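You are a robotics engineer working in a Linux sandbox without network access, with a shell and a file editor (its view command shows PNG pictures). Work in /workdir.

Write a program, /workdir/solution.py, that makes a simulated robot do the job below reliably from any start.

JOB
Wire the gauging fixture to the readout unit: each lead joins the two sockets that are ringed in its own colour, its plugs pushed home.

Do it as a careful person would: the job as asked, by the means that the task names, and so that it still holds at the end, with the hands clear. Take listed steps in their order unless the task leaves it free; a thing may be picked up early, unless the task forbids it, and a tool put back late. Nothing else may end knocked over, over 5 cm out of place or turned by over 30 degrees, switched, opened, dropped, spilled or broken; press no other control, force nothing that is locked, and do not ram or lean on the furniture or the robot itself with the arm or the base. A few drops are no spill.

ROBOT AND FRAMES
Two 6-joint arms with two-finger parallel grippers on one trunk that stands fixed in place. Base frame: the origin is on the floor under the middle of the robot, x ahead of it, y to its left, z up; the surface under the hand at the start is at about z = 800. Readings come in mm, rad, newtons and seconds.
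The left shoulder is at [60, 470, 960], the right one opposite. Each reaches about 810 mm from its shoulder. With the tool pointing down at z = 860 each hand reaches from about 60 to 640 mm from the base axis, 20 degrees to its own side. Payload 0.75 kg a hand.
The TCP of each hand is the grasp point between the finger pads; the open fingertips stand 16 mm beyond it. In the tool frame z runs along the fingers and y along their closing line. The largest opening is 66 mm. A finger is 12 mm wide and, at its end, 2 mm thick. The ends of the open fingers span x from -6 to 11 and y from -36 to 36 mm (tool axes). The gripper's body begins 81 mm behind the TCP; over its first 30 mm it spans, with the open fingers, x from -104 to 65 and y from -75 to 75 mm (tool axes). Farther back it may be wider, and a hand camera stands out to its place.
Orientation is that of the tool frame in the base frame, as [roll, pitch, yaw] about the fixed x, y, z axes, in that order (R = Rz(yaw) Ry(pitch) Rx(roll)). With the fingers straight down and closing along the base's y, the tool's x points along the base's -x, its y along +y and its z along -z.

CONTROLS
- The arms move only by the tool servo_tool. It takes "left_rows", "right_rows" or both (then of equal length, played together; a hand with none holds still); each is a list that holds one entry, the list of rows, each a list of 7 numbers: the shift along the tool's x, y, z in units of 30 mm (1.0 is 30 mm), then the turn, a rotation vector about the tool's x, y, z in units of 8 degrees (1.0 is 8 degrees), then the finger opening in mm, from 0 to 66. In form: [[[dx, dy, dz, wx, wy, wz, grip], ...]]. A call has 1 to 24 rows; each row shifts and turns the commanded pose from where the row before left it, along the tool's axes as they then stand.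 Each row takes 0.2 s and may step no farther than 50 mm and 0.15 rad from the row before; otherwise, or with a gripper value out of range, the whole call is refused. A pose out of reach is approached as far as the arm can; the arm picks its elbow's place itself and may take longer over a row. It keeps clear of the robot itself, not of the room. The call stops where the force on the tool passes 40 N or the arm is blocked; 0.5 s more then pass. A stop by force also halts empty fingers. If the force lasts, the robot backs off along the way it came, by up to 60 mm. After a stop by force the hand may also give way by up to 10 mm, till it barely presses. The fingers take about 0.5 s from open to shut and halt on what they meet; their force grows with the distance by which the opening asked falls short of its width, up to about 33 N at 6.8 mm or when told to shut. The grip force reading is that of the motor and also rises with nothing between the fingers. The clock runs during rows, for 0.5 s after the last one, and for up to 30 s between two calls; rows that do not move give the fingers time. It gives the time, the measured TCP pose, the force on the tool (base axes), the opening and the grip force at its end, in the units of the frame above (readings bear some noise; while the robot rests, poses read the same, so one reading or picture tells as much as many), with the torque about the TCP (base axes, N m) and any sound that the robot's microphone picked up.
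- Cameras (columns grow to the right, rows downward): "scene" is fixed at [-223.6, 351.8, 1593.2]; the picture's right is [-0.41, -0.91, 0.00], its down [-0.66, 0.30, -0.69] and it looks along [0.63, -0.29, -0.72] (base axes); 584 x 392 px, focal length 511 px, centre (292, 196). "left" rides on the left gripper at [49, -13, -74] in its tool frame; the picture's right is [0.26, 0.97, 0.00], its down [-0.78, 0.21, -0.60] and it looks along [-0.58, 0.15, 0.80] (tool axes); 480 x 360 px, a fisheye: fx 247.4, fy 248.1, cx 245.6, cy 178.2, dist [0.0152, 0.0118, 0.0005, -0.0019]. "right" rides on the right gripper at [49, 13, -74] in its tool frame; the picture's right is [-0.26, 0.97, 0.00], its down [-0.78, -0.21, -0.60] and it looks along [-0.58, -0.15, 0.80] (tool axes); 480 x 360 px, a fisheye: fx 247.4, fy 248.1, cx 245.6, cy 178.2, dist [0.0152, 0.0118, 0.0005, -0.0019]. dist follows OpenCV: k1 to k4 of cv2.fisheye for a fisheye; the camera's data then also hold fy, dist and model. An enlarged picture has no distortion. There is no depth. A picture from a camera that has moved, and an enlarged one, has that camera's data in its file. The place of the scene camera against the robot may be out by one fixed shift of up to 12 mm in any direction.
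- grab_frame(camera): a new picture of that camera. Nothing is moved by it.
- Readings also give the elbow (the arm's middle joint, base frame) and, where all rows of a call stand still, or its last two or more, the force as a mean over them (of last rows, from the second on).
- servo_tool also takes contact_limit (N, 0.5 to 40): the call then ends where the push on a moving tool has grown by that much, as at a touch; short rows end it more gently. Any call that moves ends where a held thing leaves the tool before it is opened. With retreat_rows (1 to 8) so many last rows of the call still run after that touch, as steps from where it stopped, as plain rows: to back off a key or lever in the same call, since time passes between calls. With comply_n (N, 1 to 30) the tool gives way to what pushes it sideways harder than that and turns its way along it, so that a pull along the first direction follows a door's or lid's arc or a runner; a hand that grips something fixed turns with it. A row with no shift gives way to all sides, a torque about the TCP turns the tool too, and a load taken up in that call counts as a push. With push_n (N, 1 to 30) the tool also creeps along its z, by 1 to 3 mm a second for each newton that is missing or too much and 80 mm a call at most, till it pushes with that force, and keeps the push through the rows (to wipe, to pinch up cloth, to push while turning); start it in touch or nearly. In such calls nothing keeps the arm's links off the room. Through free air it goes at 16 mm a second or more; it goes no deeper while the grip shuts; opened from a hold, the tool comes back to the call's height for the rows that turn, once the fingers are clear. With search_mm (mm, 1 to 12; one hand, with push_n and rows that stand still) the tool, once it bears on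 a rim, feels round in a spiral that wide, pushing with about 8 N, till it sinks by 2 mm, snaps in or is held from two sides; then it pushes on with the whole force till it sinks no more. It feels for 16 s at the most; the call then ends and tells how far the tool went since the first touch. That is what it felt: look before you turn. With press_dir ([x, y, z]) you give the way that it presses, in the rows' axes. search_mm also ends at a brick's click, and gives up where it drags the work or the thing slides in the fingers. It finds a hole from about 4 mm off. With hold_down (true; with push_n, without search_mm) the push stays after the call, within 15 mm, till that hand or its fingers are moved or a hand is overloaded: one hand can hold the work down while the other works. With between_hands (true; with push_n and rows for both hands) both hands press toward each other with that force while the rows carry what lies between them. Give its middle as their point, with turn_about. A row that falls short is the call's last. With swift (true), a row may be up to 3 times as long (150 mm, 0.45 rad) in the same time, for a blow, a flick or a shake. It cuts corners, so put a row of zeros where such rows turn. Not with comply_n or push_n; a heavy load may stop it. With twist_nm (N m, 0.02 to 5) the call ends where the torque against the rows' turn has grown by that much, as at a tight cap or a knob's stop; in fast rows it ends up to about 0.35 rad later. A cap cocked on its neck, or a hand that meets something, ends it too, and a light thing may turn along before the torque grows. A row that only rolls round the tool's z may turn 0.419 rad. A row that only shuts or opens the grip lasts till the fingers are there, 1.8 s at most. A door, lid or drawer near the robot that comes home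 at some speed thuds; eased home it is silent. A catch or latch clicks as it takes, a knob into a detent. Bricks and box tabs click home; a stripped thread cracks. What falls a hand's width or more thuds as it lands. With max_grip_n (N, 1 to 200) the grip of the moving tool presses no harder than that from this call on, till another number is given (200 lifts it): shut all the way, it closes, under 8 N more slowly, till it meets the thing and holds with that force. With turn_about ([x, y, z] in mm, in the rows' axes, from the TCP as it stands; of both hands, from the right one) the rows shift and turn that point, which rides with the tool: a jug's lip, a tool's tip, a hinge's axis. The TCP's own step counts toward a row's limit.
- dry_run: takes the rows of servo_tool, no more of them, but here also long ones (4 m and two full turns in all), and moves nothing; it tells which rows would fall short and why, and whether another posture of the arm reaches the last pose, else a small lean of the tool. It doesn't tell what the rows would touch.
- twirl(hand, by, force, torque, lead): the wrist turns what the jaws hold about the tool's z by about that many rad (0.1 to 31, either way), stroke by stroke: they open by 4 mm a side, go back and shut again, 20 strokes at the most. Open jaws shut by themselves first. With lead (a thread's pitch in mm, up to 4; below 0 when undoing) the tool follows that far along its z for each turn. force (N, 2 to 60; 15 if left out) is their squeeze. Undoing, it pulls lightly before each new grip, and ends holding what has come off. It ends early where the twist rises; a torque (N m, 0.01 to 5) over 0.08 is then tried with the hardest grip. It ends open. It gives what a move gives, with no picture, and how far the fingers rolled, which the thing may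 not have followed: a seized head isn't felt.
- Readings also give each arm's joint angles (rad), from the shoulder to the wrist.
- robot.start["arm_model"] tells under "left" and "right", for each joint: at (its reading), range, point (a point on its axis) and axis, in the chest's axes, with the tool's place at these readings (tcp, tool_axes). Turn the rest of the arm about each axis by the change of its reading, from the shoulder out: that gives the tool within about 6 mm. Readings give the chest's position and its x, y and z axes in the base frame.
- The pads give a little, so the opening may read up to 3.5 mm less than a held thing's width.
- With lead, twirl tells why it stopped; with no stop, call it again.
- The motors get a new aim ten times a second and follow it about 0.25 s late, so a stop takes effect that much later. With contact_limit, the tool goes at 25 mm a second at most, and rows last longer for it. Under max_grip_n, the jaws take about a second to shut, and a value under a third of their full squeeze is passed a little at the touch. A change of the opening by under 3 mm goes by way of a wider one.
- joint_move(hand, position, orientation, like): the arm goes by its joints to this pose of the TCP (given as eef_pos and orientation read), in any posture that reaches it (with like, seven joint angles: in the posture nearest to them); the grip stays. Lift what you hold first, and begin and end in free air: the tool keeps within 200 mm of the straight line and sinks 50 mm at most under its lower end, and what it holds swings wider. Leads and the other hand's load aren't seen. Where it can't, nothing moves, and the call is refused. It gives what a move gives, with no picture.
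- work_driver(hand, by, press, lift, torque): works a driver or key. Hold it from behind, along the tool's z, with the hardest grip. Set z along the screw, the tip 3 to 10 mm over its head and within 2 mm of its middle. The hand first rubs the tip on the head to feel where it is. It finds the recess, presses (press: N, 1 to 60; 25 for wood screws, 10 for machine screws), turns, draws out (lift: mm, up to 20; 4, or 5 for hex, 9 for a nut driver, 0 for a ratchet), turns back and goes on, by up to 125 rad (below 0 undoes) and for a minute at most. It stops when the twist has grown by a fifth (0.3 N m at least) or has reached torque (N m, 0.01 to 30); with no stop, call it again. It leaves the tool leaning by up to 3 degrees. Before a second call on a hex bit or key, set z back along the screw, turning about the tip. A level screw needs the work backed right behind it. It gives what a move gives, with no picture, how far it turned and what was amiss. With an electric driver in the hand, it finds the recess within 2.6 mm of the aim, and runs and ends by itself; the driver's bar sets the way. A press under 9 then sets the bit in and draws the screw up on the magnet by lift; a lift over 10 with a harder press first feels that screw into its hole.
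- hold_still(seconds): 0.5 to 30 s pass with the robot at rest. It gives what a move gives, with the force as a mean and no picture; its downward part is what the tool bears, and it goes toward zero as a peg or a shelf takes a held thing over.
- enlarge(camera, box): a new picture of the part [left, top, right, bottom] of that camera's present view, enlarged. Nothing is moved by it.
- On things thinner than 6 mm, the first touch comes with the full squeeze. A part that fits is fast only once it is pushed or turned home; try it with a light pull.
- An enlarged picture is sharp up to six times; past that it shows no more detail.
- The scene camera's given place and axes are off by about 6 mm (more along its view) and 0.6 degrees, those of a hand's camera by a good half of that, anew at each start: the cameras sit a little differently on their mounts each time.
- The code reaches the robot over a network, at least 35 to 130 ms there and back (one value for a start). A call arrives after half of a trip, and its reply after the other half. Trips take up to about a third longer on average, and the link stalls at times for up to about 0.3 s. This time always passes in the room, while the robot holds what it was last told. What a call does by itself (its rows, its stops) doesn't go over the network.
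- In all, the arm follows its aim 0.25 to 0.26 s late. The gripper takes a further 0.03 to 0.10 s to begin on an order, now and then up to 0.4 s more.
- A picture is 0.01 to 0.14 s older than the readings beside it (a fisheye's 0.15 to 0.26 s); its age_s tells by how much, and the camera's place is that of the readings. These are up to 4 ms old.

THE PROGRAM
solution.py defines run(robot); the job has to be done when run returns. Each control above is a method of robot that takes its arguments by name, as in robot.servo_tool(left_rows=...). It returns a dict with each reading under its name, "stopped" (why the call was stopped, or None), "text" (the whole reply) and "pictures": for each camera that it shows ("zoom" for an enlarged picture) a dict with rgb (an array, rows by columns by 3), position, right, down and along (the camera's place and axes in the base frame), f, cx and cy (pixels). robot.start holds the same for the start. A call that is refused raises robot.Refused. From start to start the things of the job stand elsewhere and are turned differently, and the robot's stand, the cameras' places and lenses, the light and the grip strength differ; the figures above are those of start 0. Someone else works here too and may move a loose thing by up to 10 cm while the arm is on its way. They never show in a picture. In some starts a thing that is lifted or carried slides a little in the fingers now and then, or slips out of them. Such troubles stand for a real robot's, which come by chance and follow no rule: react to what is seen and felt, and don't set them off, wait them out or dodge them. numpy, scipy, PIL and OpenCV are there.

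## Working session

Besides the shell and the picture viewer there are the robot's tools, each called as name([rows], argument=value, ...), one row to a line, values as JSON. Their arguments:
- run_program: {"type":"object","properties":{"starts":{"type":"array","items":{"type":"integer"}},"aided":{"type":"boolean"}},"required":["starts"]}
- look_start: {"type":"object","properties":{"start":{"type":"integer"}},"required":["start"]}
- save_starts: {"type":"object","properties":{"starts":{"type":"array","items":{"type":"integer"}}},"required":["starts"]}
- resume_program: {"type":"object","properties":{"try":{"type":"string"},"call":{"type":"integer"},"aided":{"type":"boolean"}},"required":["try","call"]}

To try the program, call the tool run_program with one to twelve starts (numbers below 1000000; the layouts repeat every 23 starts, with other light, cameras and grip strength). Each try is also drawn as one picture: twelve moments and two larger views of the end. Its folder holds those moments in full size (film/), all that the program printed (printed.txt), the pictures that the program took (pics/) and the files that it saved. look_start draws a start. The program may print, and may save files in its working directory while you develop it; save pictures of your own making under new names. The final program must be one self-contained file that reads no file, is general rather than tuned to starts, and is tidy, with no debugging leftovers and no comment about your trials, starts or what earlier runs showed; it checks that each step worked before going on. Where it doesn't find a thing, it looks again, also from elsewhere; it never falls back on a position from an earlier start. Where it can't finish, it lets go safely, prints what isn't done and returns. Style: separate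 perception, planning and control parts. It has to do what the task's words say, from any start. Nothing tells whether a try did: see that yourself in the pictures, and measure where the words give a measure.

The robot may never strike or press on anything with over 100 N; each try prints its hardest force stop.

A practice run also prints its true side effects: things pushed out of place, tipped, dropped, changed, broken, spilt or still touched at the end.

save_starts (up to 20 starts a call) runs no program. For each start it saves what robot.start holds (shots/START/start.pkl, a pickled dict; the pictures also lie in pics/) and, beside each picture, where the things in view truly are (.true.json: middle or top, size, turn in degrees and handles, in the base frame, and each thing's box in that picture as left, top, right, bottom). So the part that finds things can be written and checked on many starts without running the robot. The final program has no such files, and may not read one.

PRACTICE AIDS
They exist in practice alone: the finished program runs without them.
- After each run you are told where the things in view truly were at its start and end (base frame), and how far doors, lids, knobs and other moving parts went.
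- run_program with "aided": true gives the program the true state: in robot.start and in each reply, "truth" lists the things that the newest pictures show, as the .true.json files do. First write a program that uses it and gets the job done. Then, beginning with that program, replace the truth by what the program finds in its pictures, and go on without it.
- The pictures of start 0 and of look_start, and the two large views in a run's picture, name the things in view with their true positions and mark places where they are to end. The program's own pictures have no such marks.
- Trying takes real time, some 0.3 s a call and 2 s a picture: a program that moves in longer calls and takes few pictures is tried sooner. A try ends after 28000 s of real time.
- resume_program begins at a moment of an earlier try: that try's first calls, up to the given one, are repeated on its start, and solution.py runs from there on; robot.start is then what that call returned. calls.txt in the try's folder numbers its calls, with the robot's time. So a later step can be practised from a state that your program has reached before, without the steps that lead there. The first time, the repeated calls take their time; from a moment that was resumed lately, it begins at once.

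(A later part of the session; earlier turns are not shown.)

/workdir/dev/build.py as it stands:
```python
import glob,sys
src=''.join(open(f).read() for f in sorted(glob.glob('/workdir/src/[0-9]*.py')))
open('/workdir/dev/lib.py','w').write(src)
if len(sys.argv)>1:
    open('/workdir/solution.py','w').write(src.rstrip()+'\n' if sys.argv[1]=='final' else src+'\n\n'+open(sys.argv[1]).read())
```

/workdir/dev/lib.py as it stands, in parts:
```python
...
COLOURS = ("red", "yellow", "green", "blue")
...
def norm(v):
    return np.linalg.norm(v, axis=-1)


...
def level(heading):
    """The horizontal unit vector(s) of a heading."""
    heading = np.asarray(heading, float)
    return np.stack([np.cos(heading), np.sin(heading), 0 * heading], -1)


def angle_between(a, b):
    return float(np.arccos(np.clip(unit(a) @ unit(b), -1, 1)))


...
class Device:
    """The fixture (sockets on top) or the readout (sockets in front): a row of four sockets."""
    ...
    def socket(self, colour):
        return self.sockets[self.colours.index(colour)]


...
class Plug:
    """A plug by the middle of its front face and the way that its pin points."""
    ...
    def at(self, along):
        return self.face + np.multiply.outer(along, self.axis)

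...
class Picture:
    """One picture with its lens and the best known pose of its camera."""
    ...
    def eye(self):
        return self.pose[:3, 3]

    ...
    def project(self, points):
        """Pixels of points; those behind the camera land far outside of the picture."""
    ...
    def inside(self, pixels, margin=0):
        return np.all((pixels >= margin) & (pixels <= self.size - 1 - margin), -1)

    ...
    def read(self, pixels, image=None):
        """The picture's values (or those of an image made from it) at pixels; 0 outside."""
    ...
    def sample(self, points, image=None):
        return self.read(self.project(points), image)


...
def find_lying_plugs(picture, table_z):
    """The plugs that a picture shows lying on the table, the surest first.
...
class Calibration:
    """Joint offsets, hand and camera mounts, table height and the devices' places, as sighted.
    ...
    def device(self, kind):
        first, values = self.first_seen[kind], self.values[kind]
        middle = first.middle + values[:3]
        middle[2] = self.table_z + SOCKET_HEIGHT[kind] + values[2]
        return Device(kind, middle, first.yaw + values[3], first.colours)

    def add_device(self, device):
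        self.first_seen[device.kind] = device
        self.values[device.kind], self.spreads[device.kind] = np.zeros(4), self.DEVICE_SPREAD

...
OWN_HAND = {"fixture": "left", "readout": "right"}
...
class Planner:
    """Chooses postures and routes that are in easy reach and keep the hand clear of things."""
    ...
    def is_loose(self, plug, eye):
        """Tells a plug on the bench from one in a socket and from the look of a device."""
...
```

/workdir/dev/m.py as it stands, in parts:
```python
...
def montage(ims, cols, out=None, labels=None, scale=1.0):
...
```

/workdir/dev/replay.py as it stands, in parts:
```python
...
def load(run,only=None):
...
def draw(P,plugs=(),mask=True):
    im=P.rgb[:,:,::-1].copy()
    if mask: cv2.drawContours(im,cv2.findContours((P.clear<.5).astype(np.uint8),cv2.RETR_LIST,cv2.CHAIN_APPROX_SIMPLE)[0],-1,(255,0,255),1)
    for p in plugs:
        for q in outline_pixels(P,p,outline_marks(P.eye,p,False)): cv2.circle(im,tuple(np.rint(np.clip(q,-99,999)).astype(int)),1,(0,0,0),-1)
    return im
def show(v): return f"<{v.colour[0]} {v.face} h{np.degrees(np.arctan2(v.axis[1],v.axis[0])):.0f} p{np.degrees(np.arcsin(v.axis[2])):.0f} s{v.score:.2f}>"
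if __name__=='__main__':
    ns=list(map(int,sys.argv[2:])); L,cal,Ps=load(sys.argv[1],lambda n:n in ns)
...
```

run_program(starts=[1,2,3,5,7,8,9,10,13,14,20,21], aided=true)

```text
start 1: the program ran to its end; ended at 405 s after 203 calls; force stops 0; side effects: none; picture: runs/017_start1/film.png
truly, at the start (base frame, mm): green lead middle [312.0, 63.0, 802.0]; green plug middle [307.0, 312.0, 806.0], turned 0.0 degrees; green plug middle [310.0, -186.0, 806.0], turned -180.0 degrees; red lead middle [345.0, 70.0, 803.0]; red plug middle [342.0, 314.0, 806.0], turned 0.0 degrees; red plug middle [342.0, -174.0, 806.0], turned 180.0 degrees; blue lead middle [375.0, 70.0, 803.0]; blue plug middle [371.0, 319.0, 806.0], turned 0.0 degrees; blue plug middle [371.0, -179.0, 806.0], turned 180.0 degrees; yellow lead middle [410.0, 75.0, 803.0]; yellow plug middle [406.0, 319.0, 806.0], turned 0.0 degrees; yellow plug middle [407.0, -169.0, 806.0], turned -180.0 degrees; drill bush middle [384.0, -290.0, 815.0], turned -90.0 degrees; drill bush middle [420.0, -290.0, 815.0], turned -90.0 degrees; thumb nut middle [323.0, -330.0, 807.0], turned -90.0 degrees; drill bush middle [384.0, -326.0, 815.0], turned -90.0 degrees
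truly, at the end (base frame, mm): green lead middle [391.0, 34.0, 861.0]; green plug middle [478.0, 185.0, 881.0], turned -57.0 degrees; green plug middle [428.0, -125.0, 830.0], turned -89.0 degrees; red lead middle [405.0, 88.0, 860.0]; red plug middle [479.0, 264.0, 882.0], turned -34.0 degrees; red plug middle [428.0, -84.0, 830.0], turned -90.0 degrees; blue lead middle [432.0, 55.0, 850.0]; blue plug middle [478.0, 145.0, 881.0], turned -88.0 degrees; blue plug middle [428.0, -45.0, 830.0], turned -85.0 degrees; yellow lead middle [434.0, 102.0, 859.0]; yellow plug middle [478.0, 224.0, 881.0], turned 17.0 degrees; yellow plug middle [428.0, -6.0, 830.0], turned -85.0 degrees; shaft blank middle [324.0, -530.0, 819.0], turned 90.0 degrees; bush plate middle [388.0, -530.0, 806.0], turned -89.0 degrees; drill bush middle [384.0, -326.0, 815.0], turned -90.0 degrees; thumb nut middle [323.0, -330.0, 807.0], turned -90.0 degrees
truly, parts that move: dial needle turns from 0 (shut) to 576 (open) degrees: -0.1 at the start, -0.1 to -0.1 on the way, -0.1 at the end; dial arm turns from 0 (shut) to 100 (open) degrees: -0 at the start, -0 to -0 on the way, -0 at the end; dial plunger slides from 0 (shut) to 8 (open) mm: -0 at the start, -0 to -0 on the way, -0 at the end
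All four leads are connected.

start 2: the program ran to its end; ended at 411 s after 201 calls; force stops 0; side effects: none; picture: runs/017_start2/film.png
truly, at the start (base frame, mm): green lead middle [257.0, 59.0, 802.0]; green plug middle [257.0, 308.0, 806.0], turned -1.0 degrees; green plug middle [250.0, -189.0, 806.0], turned 179.0 degrees; red lead middle [293.0, 4.0, 803.0]; red plug middle [292.0, 248.0, 806.0], turned 0.0 degrees; red plug middle [288.0, -240.0, 806.0], turned 180.0 degrees; blue lead middle [313.0, 100.0, 803.0]; blue plug middle [306.0, 349.0, 806.0], turned 1.0 degrees; blue plug middle [313.0, -149.0, 806.0], turned -179.0 degrees; yellow lead middle [362.0, 110.0, 803.0]; yellow plug middle [357.0, 354.0, 806.0], turned 0.0 degrees; yellow plug middle [359.0, -133.0, 806.0], turned -180.0 degrees; drill bush middle [334.0, -290.0, 815.0], turned -90.0 degrees; drill bush middle [370.0, -290.0, 815.0], turned -90.0 degrees; drill bush middle [406.0, -290.0, 815.0], turned -90.0 degrees; drill bush middle [334.0, -326.0, 815.0], turned -90.0 degrees
truly, at the end (base frame, mm): green lead middle [342.0, 30.0, 861.0]; green plug middle [428.0, 185.0, 881.0], turned -56.0 degrees; green plug middle [377.0, -125.0, 830.0], turned -89.0 degrees; red lead middle [358.0, 87.0, 863.0]; red plug middle [428.0, 265.0, 881.0], turned -98.0 degrees; red plug middle [377.0, -84.0, 830.0], turned -89.0 degrees; blue lead middle [354.0, 77.0, 842.0]; blue plug middle [428.0, 145.0, 881.0], turned 4.0 degrees; blue plug middle [378.0, -45.0, 830.0], turned -90.0 degrees; yellow lead middle [365.0, 121.0, 861.0]; yellow plug middle [428.0, 225.0, 881.0], turned -37.0 degrees; yellow plug middle [378.0, -5.0, 830.0], turned -94.0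 degrees; shaft blank middle [274.0, -530.0, 819.0], turned 90.0 degrees; bush plate middle [338.0, -530.0, 806.0], turned -88.0 degrees; drill bush middle [334.0, -326.0, 815.0], turned -90.0 degrees; drill bush middle [370.0, -326.0, 815.0], turned -90.0 degrees
truly, parts that move: dial arm turns from 0 (shut) to 100 (open) degrees: -0 at the start, -0 to -0 on the way, -0 at the end; dial plunger slides from 0 (shut) to 8 (open) mm: -0 at the start, -0 to -0 on the way, -0 at the end; dial needle turns from 0 (shut) to 576 (open) degrees: -0.1 at the start, -0.1 to -0.1 on the way, -0.1 at the end; right bench drawer slides from 0 (shut) to 340 (open) mm: 0 at the start, 0 to 0 on the way, 0 at the end
All four leads are connected.

start 3: the program ran to its end; ended at 900 s after 357 calls; force stops 0; side effects: none; picture: runs/017_start3/film.png
truly, at the start (base frame, mm): green lead middle [266.0, 20.0, 802.0]; green plug middle [263.0, 269.0, 806.0], turned 0.0 degrees; green plug middle [263.0, -229.0, 806.0], turned 180.0 degrees; red lead middle [295.0, 20.0, 803.0]; red plug middle [292.0, 264.0, 806.0], turned 0.0 degrees; red plug middle [292.0, -224.0, 806.0], turned 180.0 degrees; blue lead middle [325.0, 20.0, 803.0]; blue plug middle [321.0, 269.0, 806.0], turned 0.0 degrees; blue plug middle [321.0, -229.0, 806.0], turned 180.0 degrees; yellow lead middle [371.0, 60.0, 803.0]; yellow plug middle [378.0, 304.0, 806.0], turned -2.0 degrees; yellow plug middle [357.0, -183.0, 806.0], turned 177.0 degrees; drill bush middle [334.0, -340.0, 815.0], turned -90.0 degrees; dial arm middle [588.0, 216.0, 925.0], turned to -0.0 degrees (shut 0.0, open 100.0); drill bush middle [370.0, -340.0, 815.0], turned -90.0 degrees; dial plunger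 middle [575.0, 220.0, 874.0], slid to -0.0 (shut 0.0, open 8.0)
truly, at the end (base frame, mm): green lead middle [280.0, 17.0, 808.0]; green plug middle [263.0, 264.0, 806.0], turned -1.0 degrees; green plug middle [378.0, -175.0, 830.0], turned -92.0 degrees; red lead middle [369.0, 36.0, 859.0]; red plug middle [427.0, 216.0, 882.0], turned -47.0 degrees; red plug middle [378.0, -135.0, 830.0], turned -93.0 degrees; blue lead middle [334.0, 43.0, 807.0]; blue plug middle [318.0, 269.0, 807.0], turned 6.0 degrees; blue plug middle [378.0, -95.0, 830.0], turned -90.0 degrees; yellow lead middle [320.0, 146.0, 810.0]; yellow plug middle [220.0, 301.0, 806.0], turned 92.0 degrees; yellow plug middle [376.0, -54.0, 830.0], turned -92.0 degrees; shaft blank middle [274.0, -580.0, 819.0], turned 90.0 degrees; bush plate middle [338.0, -580.0, 806.0], turned -89.0 degrees; drill bush middle [334.0, -376.0, 815.0], turned -90.0 degrees; drill bush middle [370.0, -376.0, 815.0], turned -90.0 degrees
truly, parts that move: dial arm turns from 0 (shut) to 100 (open) degrees: -0 at the start, -0 to -0 on the way, -0 at the end; dial plunger slides from 0 (shut) to 8 (open) mm: -0 at the start, -0 to -0 on the way, -0 at the end; dial needle turns from 0 (shut) to 576 (open) degrees: -0.1 at the start, -0.1 to -0.1 on the way, -0.1 at the end
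blue at the fixture: no loose plug was found
green at the fixture: no loose plug was found
blue at the fixture: no loose plug was found
green at the fixture: no loose plug was found
ions)
  File "solution.py", line 1722, in call
    if self.reply['t']>CAP: raise RuntimeError('practice cap')
                            ^^^^^^^^^^^^^^^^^^^^^^^^^^^^^^^^^^
RuntimeError: practice cap

start 5: the program ran to its end; ended at 387 s after 192 calls; force stops 0; side effects: none; picture: runs/017_start5/film.png
truly, at the start (base frame, mm): green lead middle [260.0, 21.0, 802.0]; green plug middle [255.0, 270.0, 806.0], turned 0.0 degrees; green plug middle [258.0, -227.0, 806.0], turned -180.0 degrees; red lead middle [295.0, 20.0, 803.0]; red plug middle [292.0, 264.0, 806.0], turned 0.0 degrees; red plug middle [292.0, -224.0, 806.0], turned 180.0 degrees; blue lead middle [325.0, 20.0, 803.0]; blue plug middle [321.0, 269.0, 806.0], turned 0.0 degrees; blue plug middle [321.0, -229.0, 806.0], turned 180.0 degrees; yellow lead middle [362.0, 54.0, 803.0]; yellow plug middle [357.0, 298.0, 806.0], turned 0.0 degrees; yellow plug middle [360.0, -189.0, 806.0], turned -180.0 degrees; dial arm middle [588.0, 216.0, 925.0], turned to -0.0 degrees (shut 0.0, open 100.0); drill bush middle [334.0, -340.0, 815.0], turned -90.0 degrees; drill bush middle [370.0, -340.0, 815.0], turned -90.0 degrees; drill bush middle [406.0, -340.0, 815.0], turned -90.0 degrees
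truly, at the end (base frame, mm): green lead middle [348.0, -19.0, 858.0]; green plug middle [428.0, 135.0, 881.0], turned -57.0 degrees; green plug middle [378.0, -175.0, 830.0], turned -91.0 degrees; red lead middle [370.0, 38.0, 868.0]; red plug middle [428.0, 215.0, 881.0], turned -52.0 degrees; red plug middle [378.0, -135.0, 830.0], turned -90.0 degrees; blue lead middle [373.0, -3.0, 848.0]; blue plug middle [428.0, 95.0, 881.0], turned -94.0 degrees; blue plug middle [378.0, -95.0, 830.0], turned -96.0 degrees; yellow lead middle [380.0, 55.0, 870.0]; yellow plug middle [428.0, 175.0, 881.0], turned -1.0 degrees; yellow plug middle [378.0, -55.0, 830.0], turned -98.0 degrees; shaft blank middle [274.0, -580.0, 819.0], turned 90.0 degrees; bush plate middle [338.0, -580.0, 806.0], turned -88.0 degrees; drill bush middle [334.0, -376.0, 815.0], turned -90.0 degrees; drill bush middle [370.0, -376.0, 815.0], turned -90.0 degrees
truly, parts that move: dial arm turns from 0 (shut) to 100 (open) degrees: -0 at the start, -0 to -0 on the way, -0 at the end; dial needle turns from 0 (shut) to 576 (open) degrees: -0.1 at the start, -0.1 to -0.1 on the way, -0.1 at the end; dial plunger slides from 0 (shut) to 8 (open) mm: -0 at the start, -0 to -0 on the way, -0 at the end
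All four leads are connected.

start 7: the program ran to its end; ended at 888 s after 375 calls; force stops 0; side effects: none; picture: runs/017_start7/film.png
truly, at the start (base frame, mm): green lead middle [281.0, 102.0, 803.0]; green plug middle [297.0, 350.0, 806.0], turned -6.0 degrees; green plug middle [260.0, -146.0, 806.0], turned 174.0 degrees; red lead middle [286.0, 19.0, 803.0]; red plug middle [259.0, 259.0, 806.0], turned 15.0 degrees; red plug middle [282.0, -225.0, 806.0], turned 179.0 degrees; blue lead middle [325.0, 20.0, 803.0]; blue plug middle [321.0, 269.0, 806.0], turned 0.0 degrees; blue plug middle [321.0, -229.0, 806.0], turned 180.0 degrees; yellow lead middle [362.0, 29.0, 803.0]; yellow plug middle [360.0, 273.0, 806.0], turned 0.0 degrees; yellow plug middle [357.0, -214.0, 806.0], turned 180.0 degrees; dial arm middle [588.0, 216.0, 925.0], turned to -0.0 degrees (shut 0.0, open 100.0); dial plunger middle [575.0, 220.0, 874.0], slid to -0.0 (shut 0.0, open 8.0); drill bush middle [334.0, -340.0, 815.0], turned -90.0 degrees; drill bush middle [370.0, -340.0, 815.0], turned -90.0 degrees
truly, at the end (base frame, mm): green lead middle [344.0, -20.0, 869.0]; green plug middle [428.0, 135.0, 881.0], turned -34.0 degrees; green plug middle [378.0, -175.0, 830.0], turned -91.0 degrees; red lead middle [343.0, 37.0, 859.0]; red plug middle [427.0, 213.0, 883.0], turned -44.0 degrees; red plug middle [378.0, -135.0, 830.0], turned -91.0 degrees; blue lead middle [380.0, 7.0, 835.0]; blue plug middle [428.0, 95.0, 881.0], turned -90.0 degrees; blue plug middle [378.0, -95.0, 830.0], turned -87.0 degrees; yellow lead middle [365.0, 83.0, 820.0]; yellow plug middle [352.0, 279.0, 807.0], turned 35.0 degrees; yellow plug middle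 [378.0, -55.0, 830.0], turned -90.0 degrees; shaft blank middle [274.0, -580.0, 819.0], turned 90.0 degrees; bush plate middle [338.0, -580.0, 806.0], turned -88.0 degrees; drill bush middle [334.0, -376.0, 815.0], turned -90.0 degrees; drill bush middle [370.0, -376.0, 815.0], turned -90.0 degrees
truly, parts that move: dial arm turns from 0 (shut) to 100 (open) degrees: -0 at the start, -0 to -0 on the way, -0 at the end; dial plunger slides from 0 (shut) to 8 (open) mm: -0 at the start, -0 to -0 on the way, -0 at the end; dial needle turns from 0 (shut) to 576 (open) degrees: -0.1 at the start, -0.1 to -0.1 on the way, -0.1 at the end; right bench drawer slides from 0 (shut) to 340 (open) mm: 0 at the start, 0 to 0 on the way, 0 at the end; lid of the gauge case turns from 0 (shut) to 105 (open) degrees: -0 at the start, -0 to -0 on the way, -0 at the end
yellow at the fixture: no loose plug was found
yellow at the fixture: no loose plug was found
yellow at the fixture: no loose plug was found
Not done: yellow at the fixture

start 8: the program ran to its end; ended at 796 s after 338 calls; force stops 0; side effects: none; picture: runs/017_start8/film.png
truly, at the start (base frame, mm): green lead middle [253.0, -5.0, 802.0]; green plug middle [245.0, 244.0, 806.0], turned 1.0 degrees; green plug middle [254.0, -254.0, 806.0], turned -179.0 degrees; red lead middle [342.0, 29.0, 803.0]; red plug middle [284.0, 266.0, 806.0], turned 8.0 degrees; red plug middle [394.0, -207.0, 806.0], turned -175.0 degrees; blue lead middle [322.0, 70.0, 803.0]; blue plug middle [321.0, 319.0, 806.0], turned 0.0 degrees; blue plug middle [321.0, -179.0, 806.0], turned 180.0 degrees; yellow lead middle [354.0, 70.0, 803.0]; yellow plug middle [350.0, 314.0, 806.0], turned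 0.0 degrees; yellow plug middle [350.0, -173.0, 806.0], turned -180.0 degrees; drill bush middle [334.0, -290.0, 815.0], turned -90.0 degrees; dial arm middle [588.0, 266.0, 925.0], turned to -0.0 degrees (shut 0.0, open 100.0); drill bush middle [370.0, -290.0, 815.0], turned -90.0 degrees; drill bush middle [406.0, -290.0, 815.0], turned -90.0 degrees
truly, at the end (base frame, mm): green lead middle [394.0, 10.0, 883.0]; green plug middle [429.0, 185.0, 881.0], turned -56.0 degrees; green plug middle [282.0, -185.0, 807.0], turned 153.0 degrees; red lead middle [374.0, 86.0, 861.0]; red plug middle [428.0, 264.0, 882.0], turned 36.0 degrees; red plug middle [378.0, -85.0, 830.0], turned -91.0 degrees; blue lead middle [333.0, 85.0, 851.0]; blue plug middle [428.0, 144.0, 882.0], turned -68.0 degrees; blue plug middle [378.0, -45.0, 830.0], turned -88.0 degrees; yellow lead middle [387.0, 88.0, 868.0]; yellow plug middle [428.0, 224.0, 882.0], turned -77.0 degrees; yellow plug middle [378.0, -5.0, 831.0], turned -84.0 degrees; shaft blank middle [274.0, -530.0, 819.0], turned 90.0 degrees; bush plate middle [338.0, -530.0, 806.0], turned -88.0 degrees; drill bush middle [334.0, -326.0, 815.0], turned -90.0 degrees; drill bush middle [370.0, -326.0, 815.0], turned -90.0 degrees
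truly, parts that move: dial arm turns from 0 (shut) to 100 (open) degrees: -0 at the start, -0 to -0 on the way, -0 at the end; dial plunger slides from 0 (shut) to 8 (open) mm: -0 at the start, -0 to -0 on the way, -0 at the end; dial needle turns from 0 (shut) to 576 (open) degrees: -0.1 at the start, -0.1 to -0.1 on the way, -0.1 at the end
green at the readout: no loose plug was found
green at the readout: no loose plug was found
green at the readout: no loose plug was found
Not done: green at the readout

start 9: the program ran to its end; ended at 539 s after 248 calls; force stops 0; side effects: none; picture: runs/017_start9/film.png
truly, at the start (base frame, mm): green lead middle [266.0, 20.0, 802.0]; green plug middle [263.0, 269.0, 806.0], turned 0.0 degrees; green plug middle [263.0, -229.0, 806.0], turned 180.0 degrees; red lead middle [295.0, 20.0, 803.0]; red plug middle [292.0, 264.0, 806.0], turned 0.0 degrees; red plug middle [292.0, -224.0, 806.0], turned 180.0 degrees; blue lead middle [331.0, 84.0, 803.0]; blue plug middle [337.0, 333.0, 806.0], turned -2.0 degrees; blue plug middle [318.0, -164.0, 806.0], turned 178.0 degrees; yellow lead middle [362.0, -17.0, 803.0]; yellow plug middle [368.0, 227.0, 806.0], turned -6.0 degrees; yellow plug middle [366.0, -260.0, 806.0], turned -178.0 degrees; dial arm middle [588.0, 216.0, 925.0], turned to -0.0 degrees (shut 0.0, open 100.0); drill bush middle [334.0, -340.0, 815.0], turned -90.0 degrees; drill bush middle [370.0, -340.0, 815.0], turned -90.0 degrees; drill bush middle [406.0, -340.0, 815.0], turned -90.0 degrees
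truly, at the end (base frame, mm): green lead middle [338.0, -17.0, 859.0]; green plug middle [428.0, 135.0, 881.0], turned -81.0 degrees; green plug middle [377.0, -175.0, 830.0], turned -92.0 degrees; red lead middle [381.0, 36.0, 855.0]; red plug middle [428.0, 215.0, 881.0], turned -33.0 degrees; red plug middle [377.0, -135.0, 830.0], turned -92.0 degrees; blue lead middle [363.0, 5.0, 860.0]; blue plug middle [428.0, 95.0, 881.0], turned 27.0 degrees; blue plug middle [377.0, -95.0, 830.0], turned -92.0 degrees; yellow lead middle [387.0, 25.0, 846.0]; yellow plug middle [428.0, 174.0, 881.0], turned -136.0 degrees; yellow plug middle [378.0, -55.0, 830.0], turned -94.0 degrees; shaft blank middle [274.0, -580.0, 819.0], turned 90.0 degrees; bush plate middle [338.0, -580.0, 806.0], turned -88.0 degrees; drill bush middle [334.0, -376.0, 815.0], turned -90.0 degrees; drill bush middle [370.0, -376.0, 815.0], turned -90.0 degrees
truly, parts that move: dial arm turns from 0 (shut) to 100 (open) degrees: -0 at the start, -0 to -0 on the way, -0 at the end; dial needle turns from 0 (shut) to 576 (open) degrees: -0.1 at the start, -0.1 to -0.1 on the way, -0.1 at the end; dial plunger slides from 0 (shut) to 8 (open) mm: -0 at the start, -0 to -0 on the way, -0 at the end; right bench drawer slides from 0 (shut) to 340 (open) mm: 0 at the start, 0 to 0 on the way, 0 at the end
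green at the fixture: no loose plug was found
All four leads are connected.

start 10: the program ran to its end; ended at 431 s after 211 calls; force stops 0; side effects: none; picture: runs/017_start10/film.png
truly, at the start (base frame, mm): green lead middle [310.0, 10.0, 802.0]; green plug middle [312.0, 259.0, 806.0], turned -1.0 degrees; green plug middle [301.0, -238.0, 806.0], turned 179.0 degrees; red lead middle [323.0, -91.0, 803.0]; red plug middle [337.0, 153.0, 806.0], turned -4.0 degrees; red plug middle [302.0, -334.0, 806.0], turned 176.0 degrees; blue lead middle [364.0, -27.0, 803.0]; blue plug middle [366.0, 222.0, 806.0], turned -1.0 degrees; blue plug middle [355.0, -275.0, 806.0], turned 179.0 degrees; yellow lead middle [399.0, -29.0, 803.0]; yellow plug middle [401.0, 215.0, 806.0], turned -1.0 degrees; yellow plug middle [389.0, -272.0, 806.0], turned 178.0 degrees; dial arm middle [638.0, 166.0, 925.0], turned to -0.0 degrees (shut 0.0, open 100.0); drill bush middle [384.0, -390.0, 815.0], turned -90.0 degrees; drill bush middle [420.0, -390.0, 815.0], turned -90.0 degrees; drill bush middle [384.0, -426.0, 815.0], turned -90.0 degrees
truly, at the end (base frame, mm): green lead middle [387.0, -67.0, 862.0]; green plug middle [478.0, 85.0, 881.0], turned -64.0 degrees; green plug middle [428.0, -225.0, 830.0], turned -91.0 degrees; red lead middle [415.0, -18.0, 878.0]; red plug middle [477.0, 166.0, 882.0], turned -147.0 degrees; red plug middle [427.0, -185.0, 830.0], turned -84.0 degrees; blue lead middle [397.0, -10.0, 843.0]; blue plug middle [478.0, 46.0, 882.0], turned -88.0 degrees; blue plug middle [428.0, -145.0, 831.0], turned -83.0 degrees; yellow lead middle [432.0, -13.0, 865.0]; yellow plug middle [477.0, 126.0, 881.0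], turned -88.0 degrees; yellow plug middle [427.0, -104.0, 831.0], turned -87.0 degrees; drill bush middle [384.0, -426.0, 815.0], turned -90.0 degrees; thumb nut middle [323.0, -430.0, 807.0], turned -90.0 degrees; drill bush middle [420.0, -426.0, 815.0], turned -90.0 degrees; drill bush middle [384.0, -390.0, 815.0], turned -90.0 degrees
truly, parts that move: dial arm turns from 0 (shut) to 100 (open) degrees: -0 at the start, -0 to -0 on the way, -0 at the end; dial needle turns from 0 (shut) to 576 (open) degrees: -0.1 at the start, -0.1 to -0.1 on the way, -0.1 at the end; dial plunger slides from 0 (shut) to 8 (open) mm: -0 at the start, -0 to -0 on the way, -0 at the end; right bench drawer slides from 0 (shut) to 340 (open) mm: 0 at the start, 0 to 0 on the way, 0 at the end
All four leads are connected.

start 13: the program ran to its end; ended at 421 s after 224 calls; force stops 0; side effects: none; picture: runs/017_start13/film.png
truly, at the start (base frame, mm): green lead middle [264.0, 79.0, 802.0]; green plug middle [260.0, 328.0, 806.0], turned 0.0 degrees; green plug middle [259.0, -169.0, 806.0], turned 180.0 degrees; red lead middle [335.0, 150.0, 804.0]; red plug middle [371.0, 390.0, 806.0], turned -4.0 degrees; red plug middle [286.0, -87.0, 806.0], turned 171.0 degrees; blue lead middle [312.0, 73.0, 803.0]; blue plug middle [299.0, 322.0, 806.0], turned 2.0 degrees; blue plug middle [318.0, -176.0, 806.0], turned -178.0 degrees; yellow lead middle [356.0, 72.0, 802.0]; yellow plug middle [333.0, 314.0, 806.0], turned 10.0 degrees; yellow plug middle [357.0, -172.0, 806.0], turned -179.0 degrees; dial arm middle [588.0, 266.0, 925.0], turned to -0.0 degrees (shut 0.0, open 100.0); dial plunger middle [575.0, 270.0, 874.0], slid to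 -0.0 (shut 0.0, open 8.0); drill bush middle [334.0, -290.0, 815.0], turned -90.0 degrees; drill bush middle [370.0, -290.0, 815.0], turned -90.0 degrees
truly, at the end (base frame, mm): green lead middle [340.0, 32.0, 870.0]; green plug middle [428.0, 184.0, 881.0], turned -54.0 degrees; green plug middle [378.0, -125.0, 830.0], turned -91.0 degrees; red lead middle [379.0, 88.0, 853.0]; red plug middle [428.0, 264.0, 882.0], turned -24.0 degrees; red plug middle [378.0, -85.0, 830.0], turned -92.0 degrees; blue lead middle [355.0, 58.0, 854.0]; blue plug middle [428.0, 145.0, 881.0], turned -92.0 degrees; blue plug middle [378.0, -45.0, 830.0], turned -90.0 degrees; yellow lead middle [365.0, 85.0, 850.0]; yellow plug middle [428.0, 224.0, 882.0], turned 48.0 degrees; yellow plug middle [377.0, -6.0, 830.0], turned -90.0 degrees; shaft blank middle [274.0, -530.0, 819.0], turned 90.0 degrees; bush plate middle [338.0, -530.0, 806.0], turned -89.0 degrees; drill bush middle [334.0, -326.0, 815.0], turned -90.0 degrees; drill bush middle [370.0, -326.0, 815.0], turned -90.0 degrees
truly, parts that move: dial arm turns from 0 (shut) to 100 (open) degrees: -0 at the start, -0 to -0 on the way, -0 at the end; dial plunger slides from 0 (shut) to 8 (open) mm: -0 at the start, -0 to -0 on the way, -0 at the end; dial needle turns from 0 (shut) to 576 (open) degrees: -0.1 at the start, -0.1 to -0.1 on the way, -0.1 at the end
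All four leads are connected.

start 14: the program ran to its end; ended at 393 s after 204 calls; force stops 0; side effects: none; picture: runs/017_start14/film.png
truly, at the start (base frame, mm): green lead middle [304.0, -51.0, 802.0]; green plug middle [295.0, 198.0, 806.0], turned 1.0 degrees; green plug middle [305.0, -299.0, 806.0], turned -179.0 degrees; red lead middle [345.0, -30.0, 803.0]; red plug middle [342.0, 214.0, 806.0], turned 0.0 degrees; red plug middle [342.0, -274.0, 806.0], turned 180.0 degrees; blue lead middle [375.0, -30.0, 803.0]; blue plug middle [371.0, 219.0, 806.0], turned 0.0 degrees; blue plug middle [371.0, -279.0, 806.0], turned 180.0 degrees; yellow lead middle [415.0, -28.0, 803.0]; yellow plug middle [409.0, 216.0, 806.0], turned 1.0 degrees; yellow plug middle [413.0, -272.0, 806.0], turned -180.0 degrees; drill bush middle [384.0, -390.0, 815.0], turned -90.0 degrees; drill bush middle [420.0, -390.0, 815.0], turned -90.0 degrees; drill bush middle [456.0, -390.0, 815.0], turned -90.0 degrees; drill bush middle [384.0, -426.0, 815.0], turned -90.0 degrees
truly, at the end (base frame, mm): green lead middle [391.0, -69.0, 864.0]; green plug middle [478.0, 85.0, 881.0], turned -68.0 degrees; green plug middle [428.0, -225.0, 830.0], turned -89.0 degrees; red lead middle [420.0, -13.0, 868.0]; red plug middle [478.0, 165.0, 881.0], turned -36.0 degrees; red plug middle [428.0, -185.0, 830.0], turned -87.0 degrees; blue lead middle [422.0, -37.0, 848.0]; blue plug middle [478.0, 45.0, 881.0], turned -28.0 degrees; blue plug middle [428.0, -145.0, 830.0], turned -89.0 degrees; yellow lead middle [412.0, -1.0, 856.0]; yellow plug middle [478.0, 124.0, 881.0], turned 19.0 degrees; yellow plug middle [428.0, -105.0, 830.0], turned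 -89.0 degrees; drill bush middle [384.0, -426.0, 815.0], turned -90.0 degrees; thumb nut middle [323.0, -430.0, 807.0], turned -90.0 degrees; drill bush middle [420.0, -426.0, 815.0], turned -90.0 degrees; drill bush middle [384.0, -390.0, 815.0], turned -90.0 degrees
truly, parts that move: dial needle turns from 0 (shut) to 576 (open) degrees: -0.1 at the start, -0.1 to -0.1 on the way, -0.1 at the end; dial plunger slides from 0 (shut) to 8 (open) mm: -0 at the start, -0 to -0 on the way, -0 at the end; dial arm turns from 0 (shut) to 100 (open) degrees: -0 at the start, -0 to -0 on the way, -0 at the end
All four leads are connected.

start 20: the program ran to its end; ended at 566 s after 252 calls; force stops 0; side effects: none; picture: runs/017_start20/film.png
truly, at the start (base frame, mm): green lead middle [282.0, 33.0, 802.0]; green plug middle [259.0, 278.0, 806.0], turned 4.0 degrees; green plug middle [292.0, -206.0, 806.0], turned 166.0 degrees; red lead middle [285.0, 119.0, 803.0]; red plug middle [284.0, 363.0, 806.0], turned -1.0 degrees; red plug middle [265.0, -123.0, 806.0], turned 174.0 degrees; blue lead middle [325.0, 120.0, 803.0]; blue plug middle [321.0, 369.0, 806.0], turned 0.0 degrees; blue plug middle [321.0, -129.0, 806.0], turned 179.0 degrees; yellow lead middle [371.0, 134.0, 803.0]; yellow plug middle [367.0, 378.0, 806.0], turned 0.0 degrees; yellow plug middle [367.0, -110.0, 806.0], turned 180.0 degrees; dial arm middle [588.0, 316.0, 925.0], turned to -0.0 degrees (shut 0.0, open 100.0); dial plunger middle [575.0, 320.0, 874.0], slid to -0.0 (shut 0.0, open 8.0); drill bush middle [334.0, -240.0, 815.0], turned -90.0 degrees; drill bush middle [370.0, -240.0, 815.0], turned -90.0 degrees
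truly, at the end (base frame, mm): green lead middle [342.0, 85.0, 861.0]; green plug middle [428.0, 235.0, 881.0], turned -55.0 degrees; green plug middle [378.0, -75.0, 830.0], turned -90.0 degrees; red lead middle [352.0, 137.0, 864.0]; red plug middle [428.0, 315.0, 881.0], turned -37.0 degrees; red plug middle [378.0, -34.0, 831.0], turned -89.0 degrees; blue lead middle [346.0, 91.0, 872.0]; blue plug middle [428.0, 195.0, 881.0], turned -166.0 degrees; blue plug middle [378.0, 5.0, 830.0], turned -89.0 degrees; yellow lead middle [391.0, 146.0, 861.0]; yellow plug middle [428.0, 275.0, 881.0], turned 60.0 degrees; yellow plug middle [377.0, 45.0, 831.0], turned 68.0 degrees; shaft blank middle [274.0, -480.0, 819.0], turned 90.0 degrees; bush plate middle [338.0, -480.0, 806.0], turned -88.0 degrees; vee block middle [332.0, -685.0, 815.0], turned -12.0 degrees; drill bush middle [334.0, -276.0, 815.0], turned -90.0 degrees
truly, parts that move: dial arm turns from 0 (shut) to 100 (open) degrees: -0 at the start, -0 to -0 on the way, -0 at the end; dial plunger slides from 0 (shut) to 8 (open) mm: -0 at the start, -0 to -0 on the way, -0 at the end; dial needle turns from 0 (shut) to 576 (open) degrees: -0.1 at the start, -0.1 to -0.1 on the way, -0.1 at the end; lid of the gauge case turns from 0 (shut) to 105 (open) degrees: -0 at the start, -0 to -0 on the way, -0 at the end
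green at the readout: no loose plug was found
All four leads are connected.

start 21: the program ran to its end; ended at 395 s after 201 calls; force stops 0; side effects: none; picture: runs/017_start21/film.png
truly, at the start (base frame, mm): green lead middle [354.0, 21.0, 802.0]; green plug middle [344.0, 270.0, 806.0], turned 2.0 degrees; green plug middle [357.0, -227.0, 806.0], turned -179.0 degrees; red lead middle [391.0, -15.0, 803.0]; red plug middle [383.0, 229.0, 806.0], turned 1.0 degrees; red plug middle [391.0, -258.0, 806.0], turned -179.0 degrees; blue lead middle [425.0, 20.0, 803.0]; blue plug middle [421.0, 269.0, 806.0], turned 0.0 degrees; blue plug middle [421.0, -229.0, 806.0], turned 180.0 degrees; yellow lead middle [474.0, 42.0, 803.0]; yellow plug middle [484.0, 286.0, 806.0], turned -3.0 degrees; yellow plug middle [457.0, -201.0, 806.0], turned 177.0 degrees; drill bush middle [434.0, -340.0, 815.0], turned -90.0 degrees; drill bush middle [470.0, -340.0, 815.0], turned -90.0 degrees; thumb nut middle [373.0, -380.0, 807.0], turned -90.0 degrees; drill bush middle [434.0, -376.0, 815.0], turned -90.0 degrees
truly, at the end (base frame, mm): green lead middle [441.0, -18.0, 863.0]; green plug middle [528.0, 135.0, 881.0], turned -55.0 degrees; green plug middle [478.0, -175.0, 830.0], turned -96.0 degrees; red lead middle [453.0, 40.0, 865.0]; red plug middle [528.0, 215.0, 881.0], turned -76.0 degrees; red plug middle [478.0, -135.0, 830.0], turned -94.0 degrees; blue lead middle [479.0, 13.0, 842.0]; blue plug middle [528.0, 95.0, 881.0], turned -91.0 degrees; blue plug middle [478.0, -95.0, 830.0], turned -93.0 degrees; yellow lead middle [476.0, 63.0, 862.0]; yellow plug middle [528.0, 174.0, 881.0], turned 12.0 degrees; yellow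 plug middle [478.0, -55.0, 830.0], turned -86.0 degrees; shaft blank middle [374.0, -580.0, 819.0], turned 90.0 degrees; thumb nut middle [373.0, -380.0, 807.0], turned -90.0 degrees; bush plate middle [438.0, -580.0, 806.0], turned -89.0 degrees; drill bush middle [434.0, -376.0, 815.0], turned -90.0 degrees
truly, parts that move: dial needle turns from 0 (shut) to 576 (open) degrees: -0.1 at the start, -0.1 to -0.1 on the way, -0.1 at the end; dial arm turns from 0 (shut) to 100 (open) degrees: -0 at the start, -0 to -0 on the way, -0 at the end; dial plunger slides from 0 (shut) to 8 (open) mm: -0 at the start, -0 to -0 on the way, -0 at the end; right bench drawer slides from 0 (shut) to 340 (open) mm: 0 at the start, 0 to 0 on the way, 0 at the end
All four leads are connected.
```

```bash
cd /workdir; for s in 3 7 8; do echo == $s; grep -E "note_plugs|SETBACK|connect|close_in|!.*(pop|thud|left|stop)" runs/017_start$s/my.txt | grep -v "note_plugs -> \[\]" | sed -E 's/ p-?[0-9]+ / /g; s/ 80[0-9]\.[0-9 ]?\]/]/g; s/\.[0-9 ]? +/ /g' | cut -c1-150 | awk -v s=$s '(s==3&&$1>112&&$1<215)||(s==7&&$1>150&&$1<235)||(s==8&&$1>85&&$1<140)'; done
```

```text
== 3
118 238 connect readout green -> None 
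122 252 note_plugs -> [<y [375 320.2] h97 s0.53> <r [293 278.5] h91 s0.33>] 
130 272 note_plugs -> [<y [375 321.6] h96 s0.48>] 
136 291 note_plugs -> [<y [377 320.4] h96 s0.59>] 
144 316 note_plugs -> [<y [376 321.5] h97 s0.52>] 
147 325 note_plugs -> [<y [376 321 ] h93 s0.33>] 
157 351 connect fixture blue -> None 
160 363 note_plugs -> [<y [375 320.3] h97 s0.52>] 
164 372 note_plugs -> [<r [294 279.1] h90 s0.37>] 
168 383 note_plugs -> [<y [375 321.9] h98 s0.53>] 
174 401 note_plugs -> [<y [376 320.5] h96 s0.58>] 
182 425 note_plugs -> [<y [376 321.6] h97 s0.61>] 
185 435 note_plugs -> [<y [374 321.2] h103 s0.38>] 
195 461 connect fixture green -> None 
198 472 note_plugs -> [<y [376 320.4] h96 s0.66>] 
198 472 close_in <y [374 321.2] h103 s0.38> fixture 21.00 -> [<y [376 320.4] h96 s0.66> <G l o21 lean22 roll6>] 
213 495 connect fixture yellow -> None 
== 7
161 310 connect readout green -> None 
165 324 note_plugs -> [<r [255 269.6] h104 s0.70> <b [324 279.2] h90 s0.43>] 
167 328 note_plugs -> [<b [324 279.2] h90 s0.61> <g [291 274 ] h87 s0.46>] 
167 328 close_in <b [324 279.2] h90 s0.43> fixture 21.00 -> [<b [324 279.2] h90 s0.61> <G l o21 lean30 roll0>] 
181 350 connect fixture blue -> None 
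184 358 note_plugs -> [<y [345 283.1] h120 s0.81> <r [255 269.6] h104 s0.73> <g [291 274 ] h87 s0.52>] 
184 358 close_in <g [291 274 ] h87 s0.46> fixture 21.00 -> [<g [291 274 ] h87 s0.52> <G l o21 lean30 roll-0>] 
197 379 connect fixture green -> None 
201 386 close_in <y [345 283.1] h120 s0.81> fixture 21.00 -> None 
203 390 note_plugs -> [<y [344 282.9] h121 s0.75> <r [255 270.5] h105 s0.61>] 
206 394 close_in <y [344 282.9] h121 s0.75> fixture 21.00 -> None 
214 414 note_plugs -> [<r [254 270.3] h106 s0.62>] 
231 471 note_plugs -> [<r [255 269.3] h106 s0.31>] 
== 8
 94 191 connect readout blue -> None 
 96 196 note_plugs -> [<r [ 393 -221 ] h-85 s0.91>] 
 96 196 close_in <r [ 393 -221 ] h-85 s0.72> readout 21.00 -> [<r [ 393 -221 ] h-85 s0.91> <G r o21 lean14 roll0>] 
110 220 connect readout red -> None 
137 303 note_plugs -> [<g [243 247.3] h91 s0.65> <y [353 314.5] h86 s0.47> <b [325 324.3] h62 s0.37>] 
139 307 note_plugs -> [<g [243 247.8] h90 s0.54> <b [326 324.6] h61 s0.52> <y [352 315.7] h91 s0.43> <r [264 257.9] h105 s0.30>] 
```

```bash
cd /workdir; python dev/build.py; cat > dev/mr.py <<'EOF'
import sys; sys.path.insert(0,'/workdir/dev')
from replay import *
ims=[];names=[]
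for a in sys.argv[1:]:
    run,ns=a.split(':'); ns=list(map(int,ns.split(','))); L,cal,Ps=load(run,lambda n:n in ns)
    for n in ns: ims.append(draw(Ps[n])); names.append(run.split('start')[1]+':'+str(n))
montage(ims,min(len(ims),3 if len(ims)<7 else 4),'/workdir/view/a.png',names,1 if len(ims)<7 else .8)
EOF
grep note_plugs runs/017_start8/my.txt | awk '$1>110&&$1<125{print $1}' | xargs; grep note_plugs runs/017_start7/my.txt | awk '$1>197&&$1<210{print $1}' | xargs;  grep note_plugs runs/017_start3/my.txt | awk '$1>118&&$1<130{print $1}' | xargs
```

```text
112 114 116 119 122
200 201 203 205 206 208
122 124 126 128
```

```bash
cd /workdir; python dev/mr.py 017_start3:122,198 017_start7:200,201 017_start8:112,114
```

```text
(no output)
```

View /workdir/view/a.png

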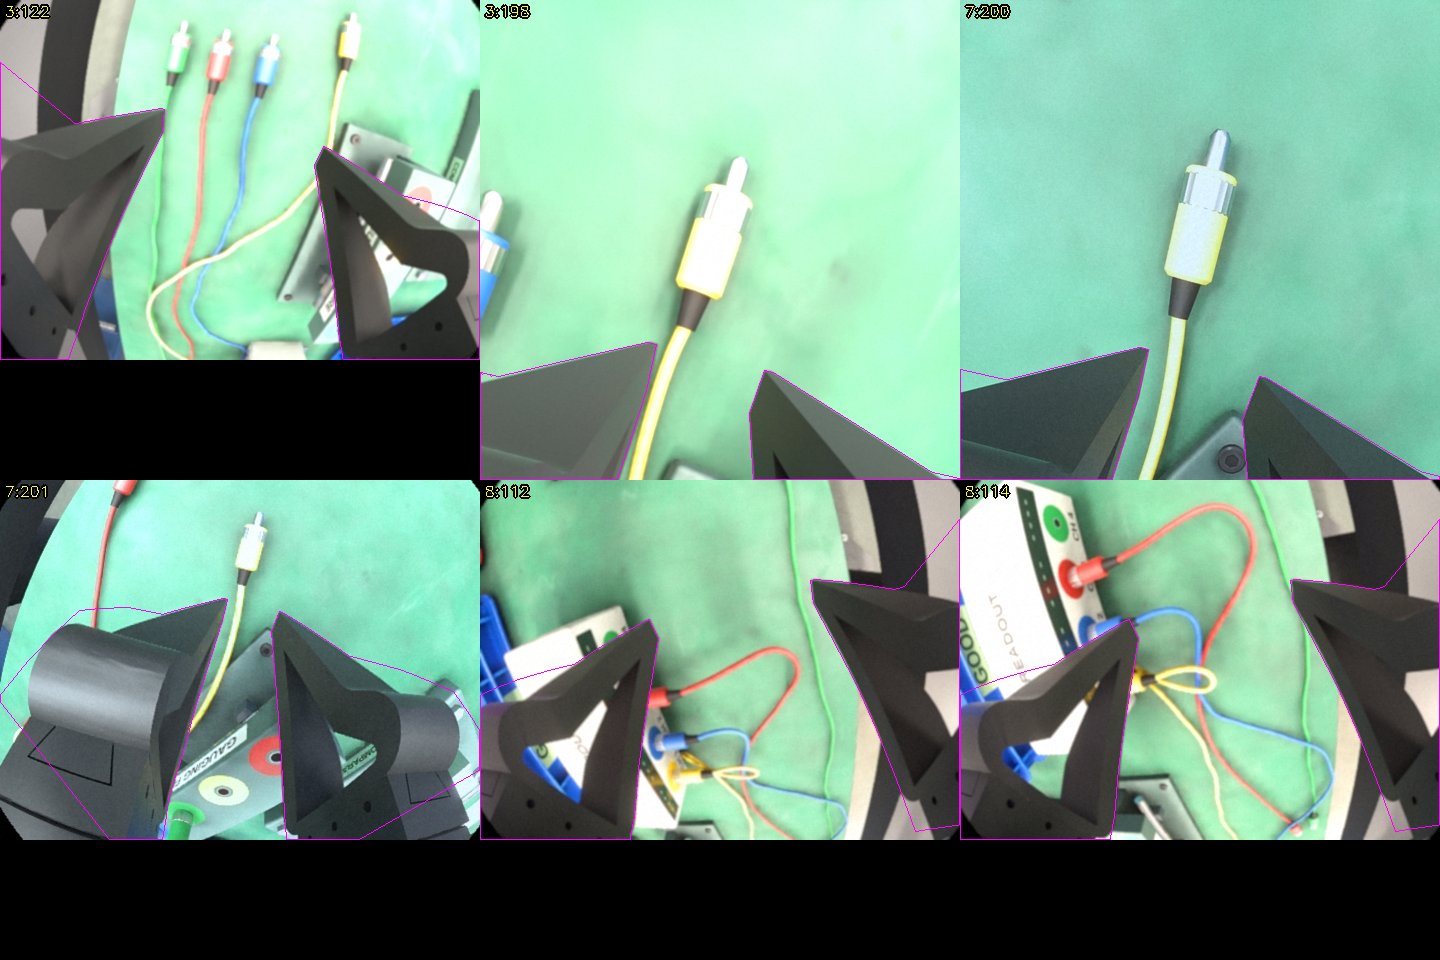

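```bash
cd /workdir; cat > dev/ds.py <<'EOF'
"""labelled set of lying plugs: python ds.py RUN... adds runs"""
import sys,os; sys.path.insert(0,'/workdir/dev')
from replay import *
D='/workdir/dev/ds'; os.makedirs(D,exist_ok=True)
def make(run):
    txt=open(glob.glob(f'/workdir/runs/{run}')[0]+'/my.txt').read().splitlines()
    ns=sorted({int(l.split()[0]) for l in txt if ' note_plugs ' in l})
    if len(ns)>40: ns=ns[:30]+ns[30::6]
    L,cal,Ps=load(run+'/',lambda n:n in ns); out=[]
    for n,P in Ps.items():
        TP=[(t['name'].split()[0],np.array(t['centre']),t['yaw']) for t in P.truth or [] if t['name'].endswith('plug')]
        shot=dict(P.shot,rgb=cv2.imencode('.png',P.rgb)[1])
        out.append(dict(run=run,n=n,shot=shot,pose=P.pose,hand=P.hand,clear=np.packbits(P.clear>.5),truth=TP,z=cal.table_z))
    c=pickle.load(open(f'/workdir/runs/{run}/cal.pkl','rb'))
    # offsets of my frame: the devices tell them
    T={k:[] for k in OWN_HAND}
    for e in L:
        for t in e[3].get('truth') or []:
            if t['name'].endswith('plug'):
                p=np.array(t['centre']); col=t['name'].split()[0]
                for k in T:
                    d=cal.device(k); q=d.socket(col)-13.5*d.inward
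                    if norm(q-p)<25 and p[2]>825: T[k].append(q-p)
    off={OWN_HAND[k]:np.median(v,0) if v else np.zeros(3) for k,v in T.items()}
    start={k:v for k,v in L[0][3].items()}; start['pictures']={k:{**v,'rgb':None} for k,v in start['pictures'].items()}
    pickle.dump((out,off,start,c),open(f'{D}/{run}.pkl','wb')); print(run,len(out),off)
def items(pattern='*'):
    for f in sorted(glob.glob(f'{D}/{pattern}.pkl')):
        out,off,start,c=pickle.load(open(f,'rb')); cal=Calibration(start)
        for k,v in c['first'].items(): cal.add_device(Device(*v))
        cal.values={k:np.r_[v,np.zeros(len(cal.spreads[k])-len(v))] for k,v in c['values'].items()}
        for o in out: yield dict(o,off=off[o['hand']],cal=cal)
def picture(o):
    rgb=cv2.imdecode(o['shot']['rgb'],1); P=Picture(dict(o['shot'],rgb=rgb),o['pose'],o['hand']); P.rgb=rgb
    P.clear=np.unpackbits(o['clear'])[:P.clear.size].reshape(P.clear.shape).astype(np.float32); return P
def true_plugs(o,P):
    R=[]
    for c,p,yaw in o['truth']:
        if 803<p[2]<811:
            ax=level(np.radians(yaw+90)); m=p+o['off']; m[2]=o['z']+6.5; pl=Plug(c,m+13.5*ax,ax)
            pts=pl.at(np.array([5,-5,-15,-25,-36.]))
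            pl.visible=P.sample(pts,P.clear).min()>.99 and P.inside(P.project(pts),6).all() and norm(m-P.eye)<1.6*(P.eye[2]-806)
            R.append(pl)
    return R
if __name__=='__main__':
    for r in sys.argv[1:]: make(os.path.basename(r))
EOF
cat > dev/pl3.py <<'EOF'
import sys; sys.path.insert(0,'/workdir/dev')
from ds import *
from multiprocessing import Pool
cv2.setNumThreads(1)
def work(o):
    P=picture(o); t=time.process_time(); F=find_lying_plugs(P,o['z']); t=time.process_time()-t
    pl=Planner(o['cal']); pl.plugged={('fixture' if p[2]>850 else 'readout',c) for c,p,_ in o['truth'] if p[2]>820}
    F=[f for f in F if pl.is_loose(f,P.eye)]; T=true_plugs(o,P); rows=[]; used=set(); tag=(o['run'].replace('_start','/'),o['n'],'z' if P.dist is None else 'r')
    for p in T:
        m=[f for f in F if f.colour==p.colour and norm(f.at(-14.)-p.at(-14.))<12 and f.axis@p.axis>.8]
        if m: used.add(id(m[0])); rows.append(('hit',tag,p.colour,m[0].score,np.degrees(angle_between(m[0].axis,p.axis)),m[0],p.visible))
        elif p.visible: rows.append(('miss',tag,p.colour,0,0,p,True))
    rows+=[('bad',tag,f.colour,f.score,0,f,True) for f in F if id(f) not in used]
    return rows,t
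if __name__=='__main__':
    O=list(items(sys.argv[2] if len(sys.argv)>2 else '*'))[::int(sys.argv[1])]
    with Pool(2) as pool: R=pool.map(work,O,4)
    rows=[r for x,_ in R for r in x]; pickle.dump(rows,open('/tmp/pl3.pkl','wb')); np.set_printoptions(precision=2)
    for z in 'rz':
        for c in COLOURS:
            h=[r for r in rows if r[0]=='hit' and r[2]==c and r[1][2]==z]; m=[r for r in rows if r[0]=='miss' and r[2]==c and r[1][2]==z]
            print(z,c,len(h),'miss',len(m),'score',np.percentile([r[3] for r in h],[3,15,50]),'deg',np.percentile([r[4] for r in h],[50,90,100]).round(1),'bad',np.round(sorted([r[3] for r in rows if r[0]=='bad' and r[2]==c and r[1][2]==z])[::-1][:8],2))
    print(len(O),'pictures',np.mean([t for _,t in R]).round(2),'s')
EOF
export OMP_NUM_THREADS=1 OPENBLAS_NUM_THREADS=1; python dev/ds.py runs/014_start0 runs/015_* runs/017_*; time python dev/pl3.py 1
```

```text
Traceback (most recent call last):
  File "/workdir/dev/ds.py", line 46, in <module>
    for r in sys.argv[1:]: make(os.path.basename(r))
                           ~~~~^^^^^^^^^^^^^^^^^^^^^
  File "/workdir/dev/ds.py", line 9, in make
    L,cal,Ps=load(run+'/',lambda n:n in ns); out=[]
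             ~~~~^^^^^^^^^^^^^^^^^^^^^^^^^^
  File "/workdir/dev/replay.py", line 6, in load
    L=read(run+'/log.pkl',decode=False); cal=Calibration(L[0][3]); c=pickle.load(open(run+'/cal.pkl','rb'))
  File "/workdir/dev/rec.py", line 21, in read
    with open(path,'rb') as f:
         ~~~~^^^^^^^^^^^
FileNotFoundError: [Errno 2] No such file or directory: '/workdir/runs/014_start0/film/log.pkl'
Traceback (most recent call last):
  File "/workdir/dev/pl3.py", line 22, in <module>
    print(z,c,len(h),'miss',len(m),'score',np.percentile([r[3] for r in h],[3,15,50]),'deg',np.percentile([r[4] for r in h],[50,90,100]).round(1),'bad',np.round(sorted([r[3] for r in rows if r[0]=='bad' and r[2]==c and r[1][2]==z])[::-1][:8],2))
                                           ~~~~~~~~~~~~~^^^^^^^^^^^^^^^^^^^^^^^^^^^^^
IndexError: index -1 is out of bounds for axis 0 with size 0

real	0m0.392s
user	0m0.345s
sys	0m0.039s
```

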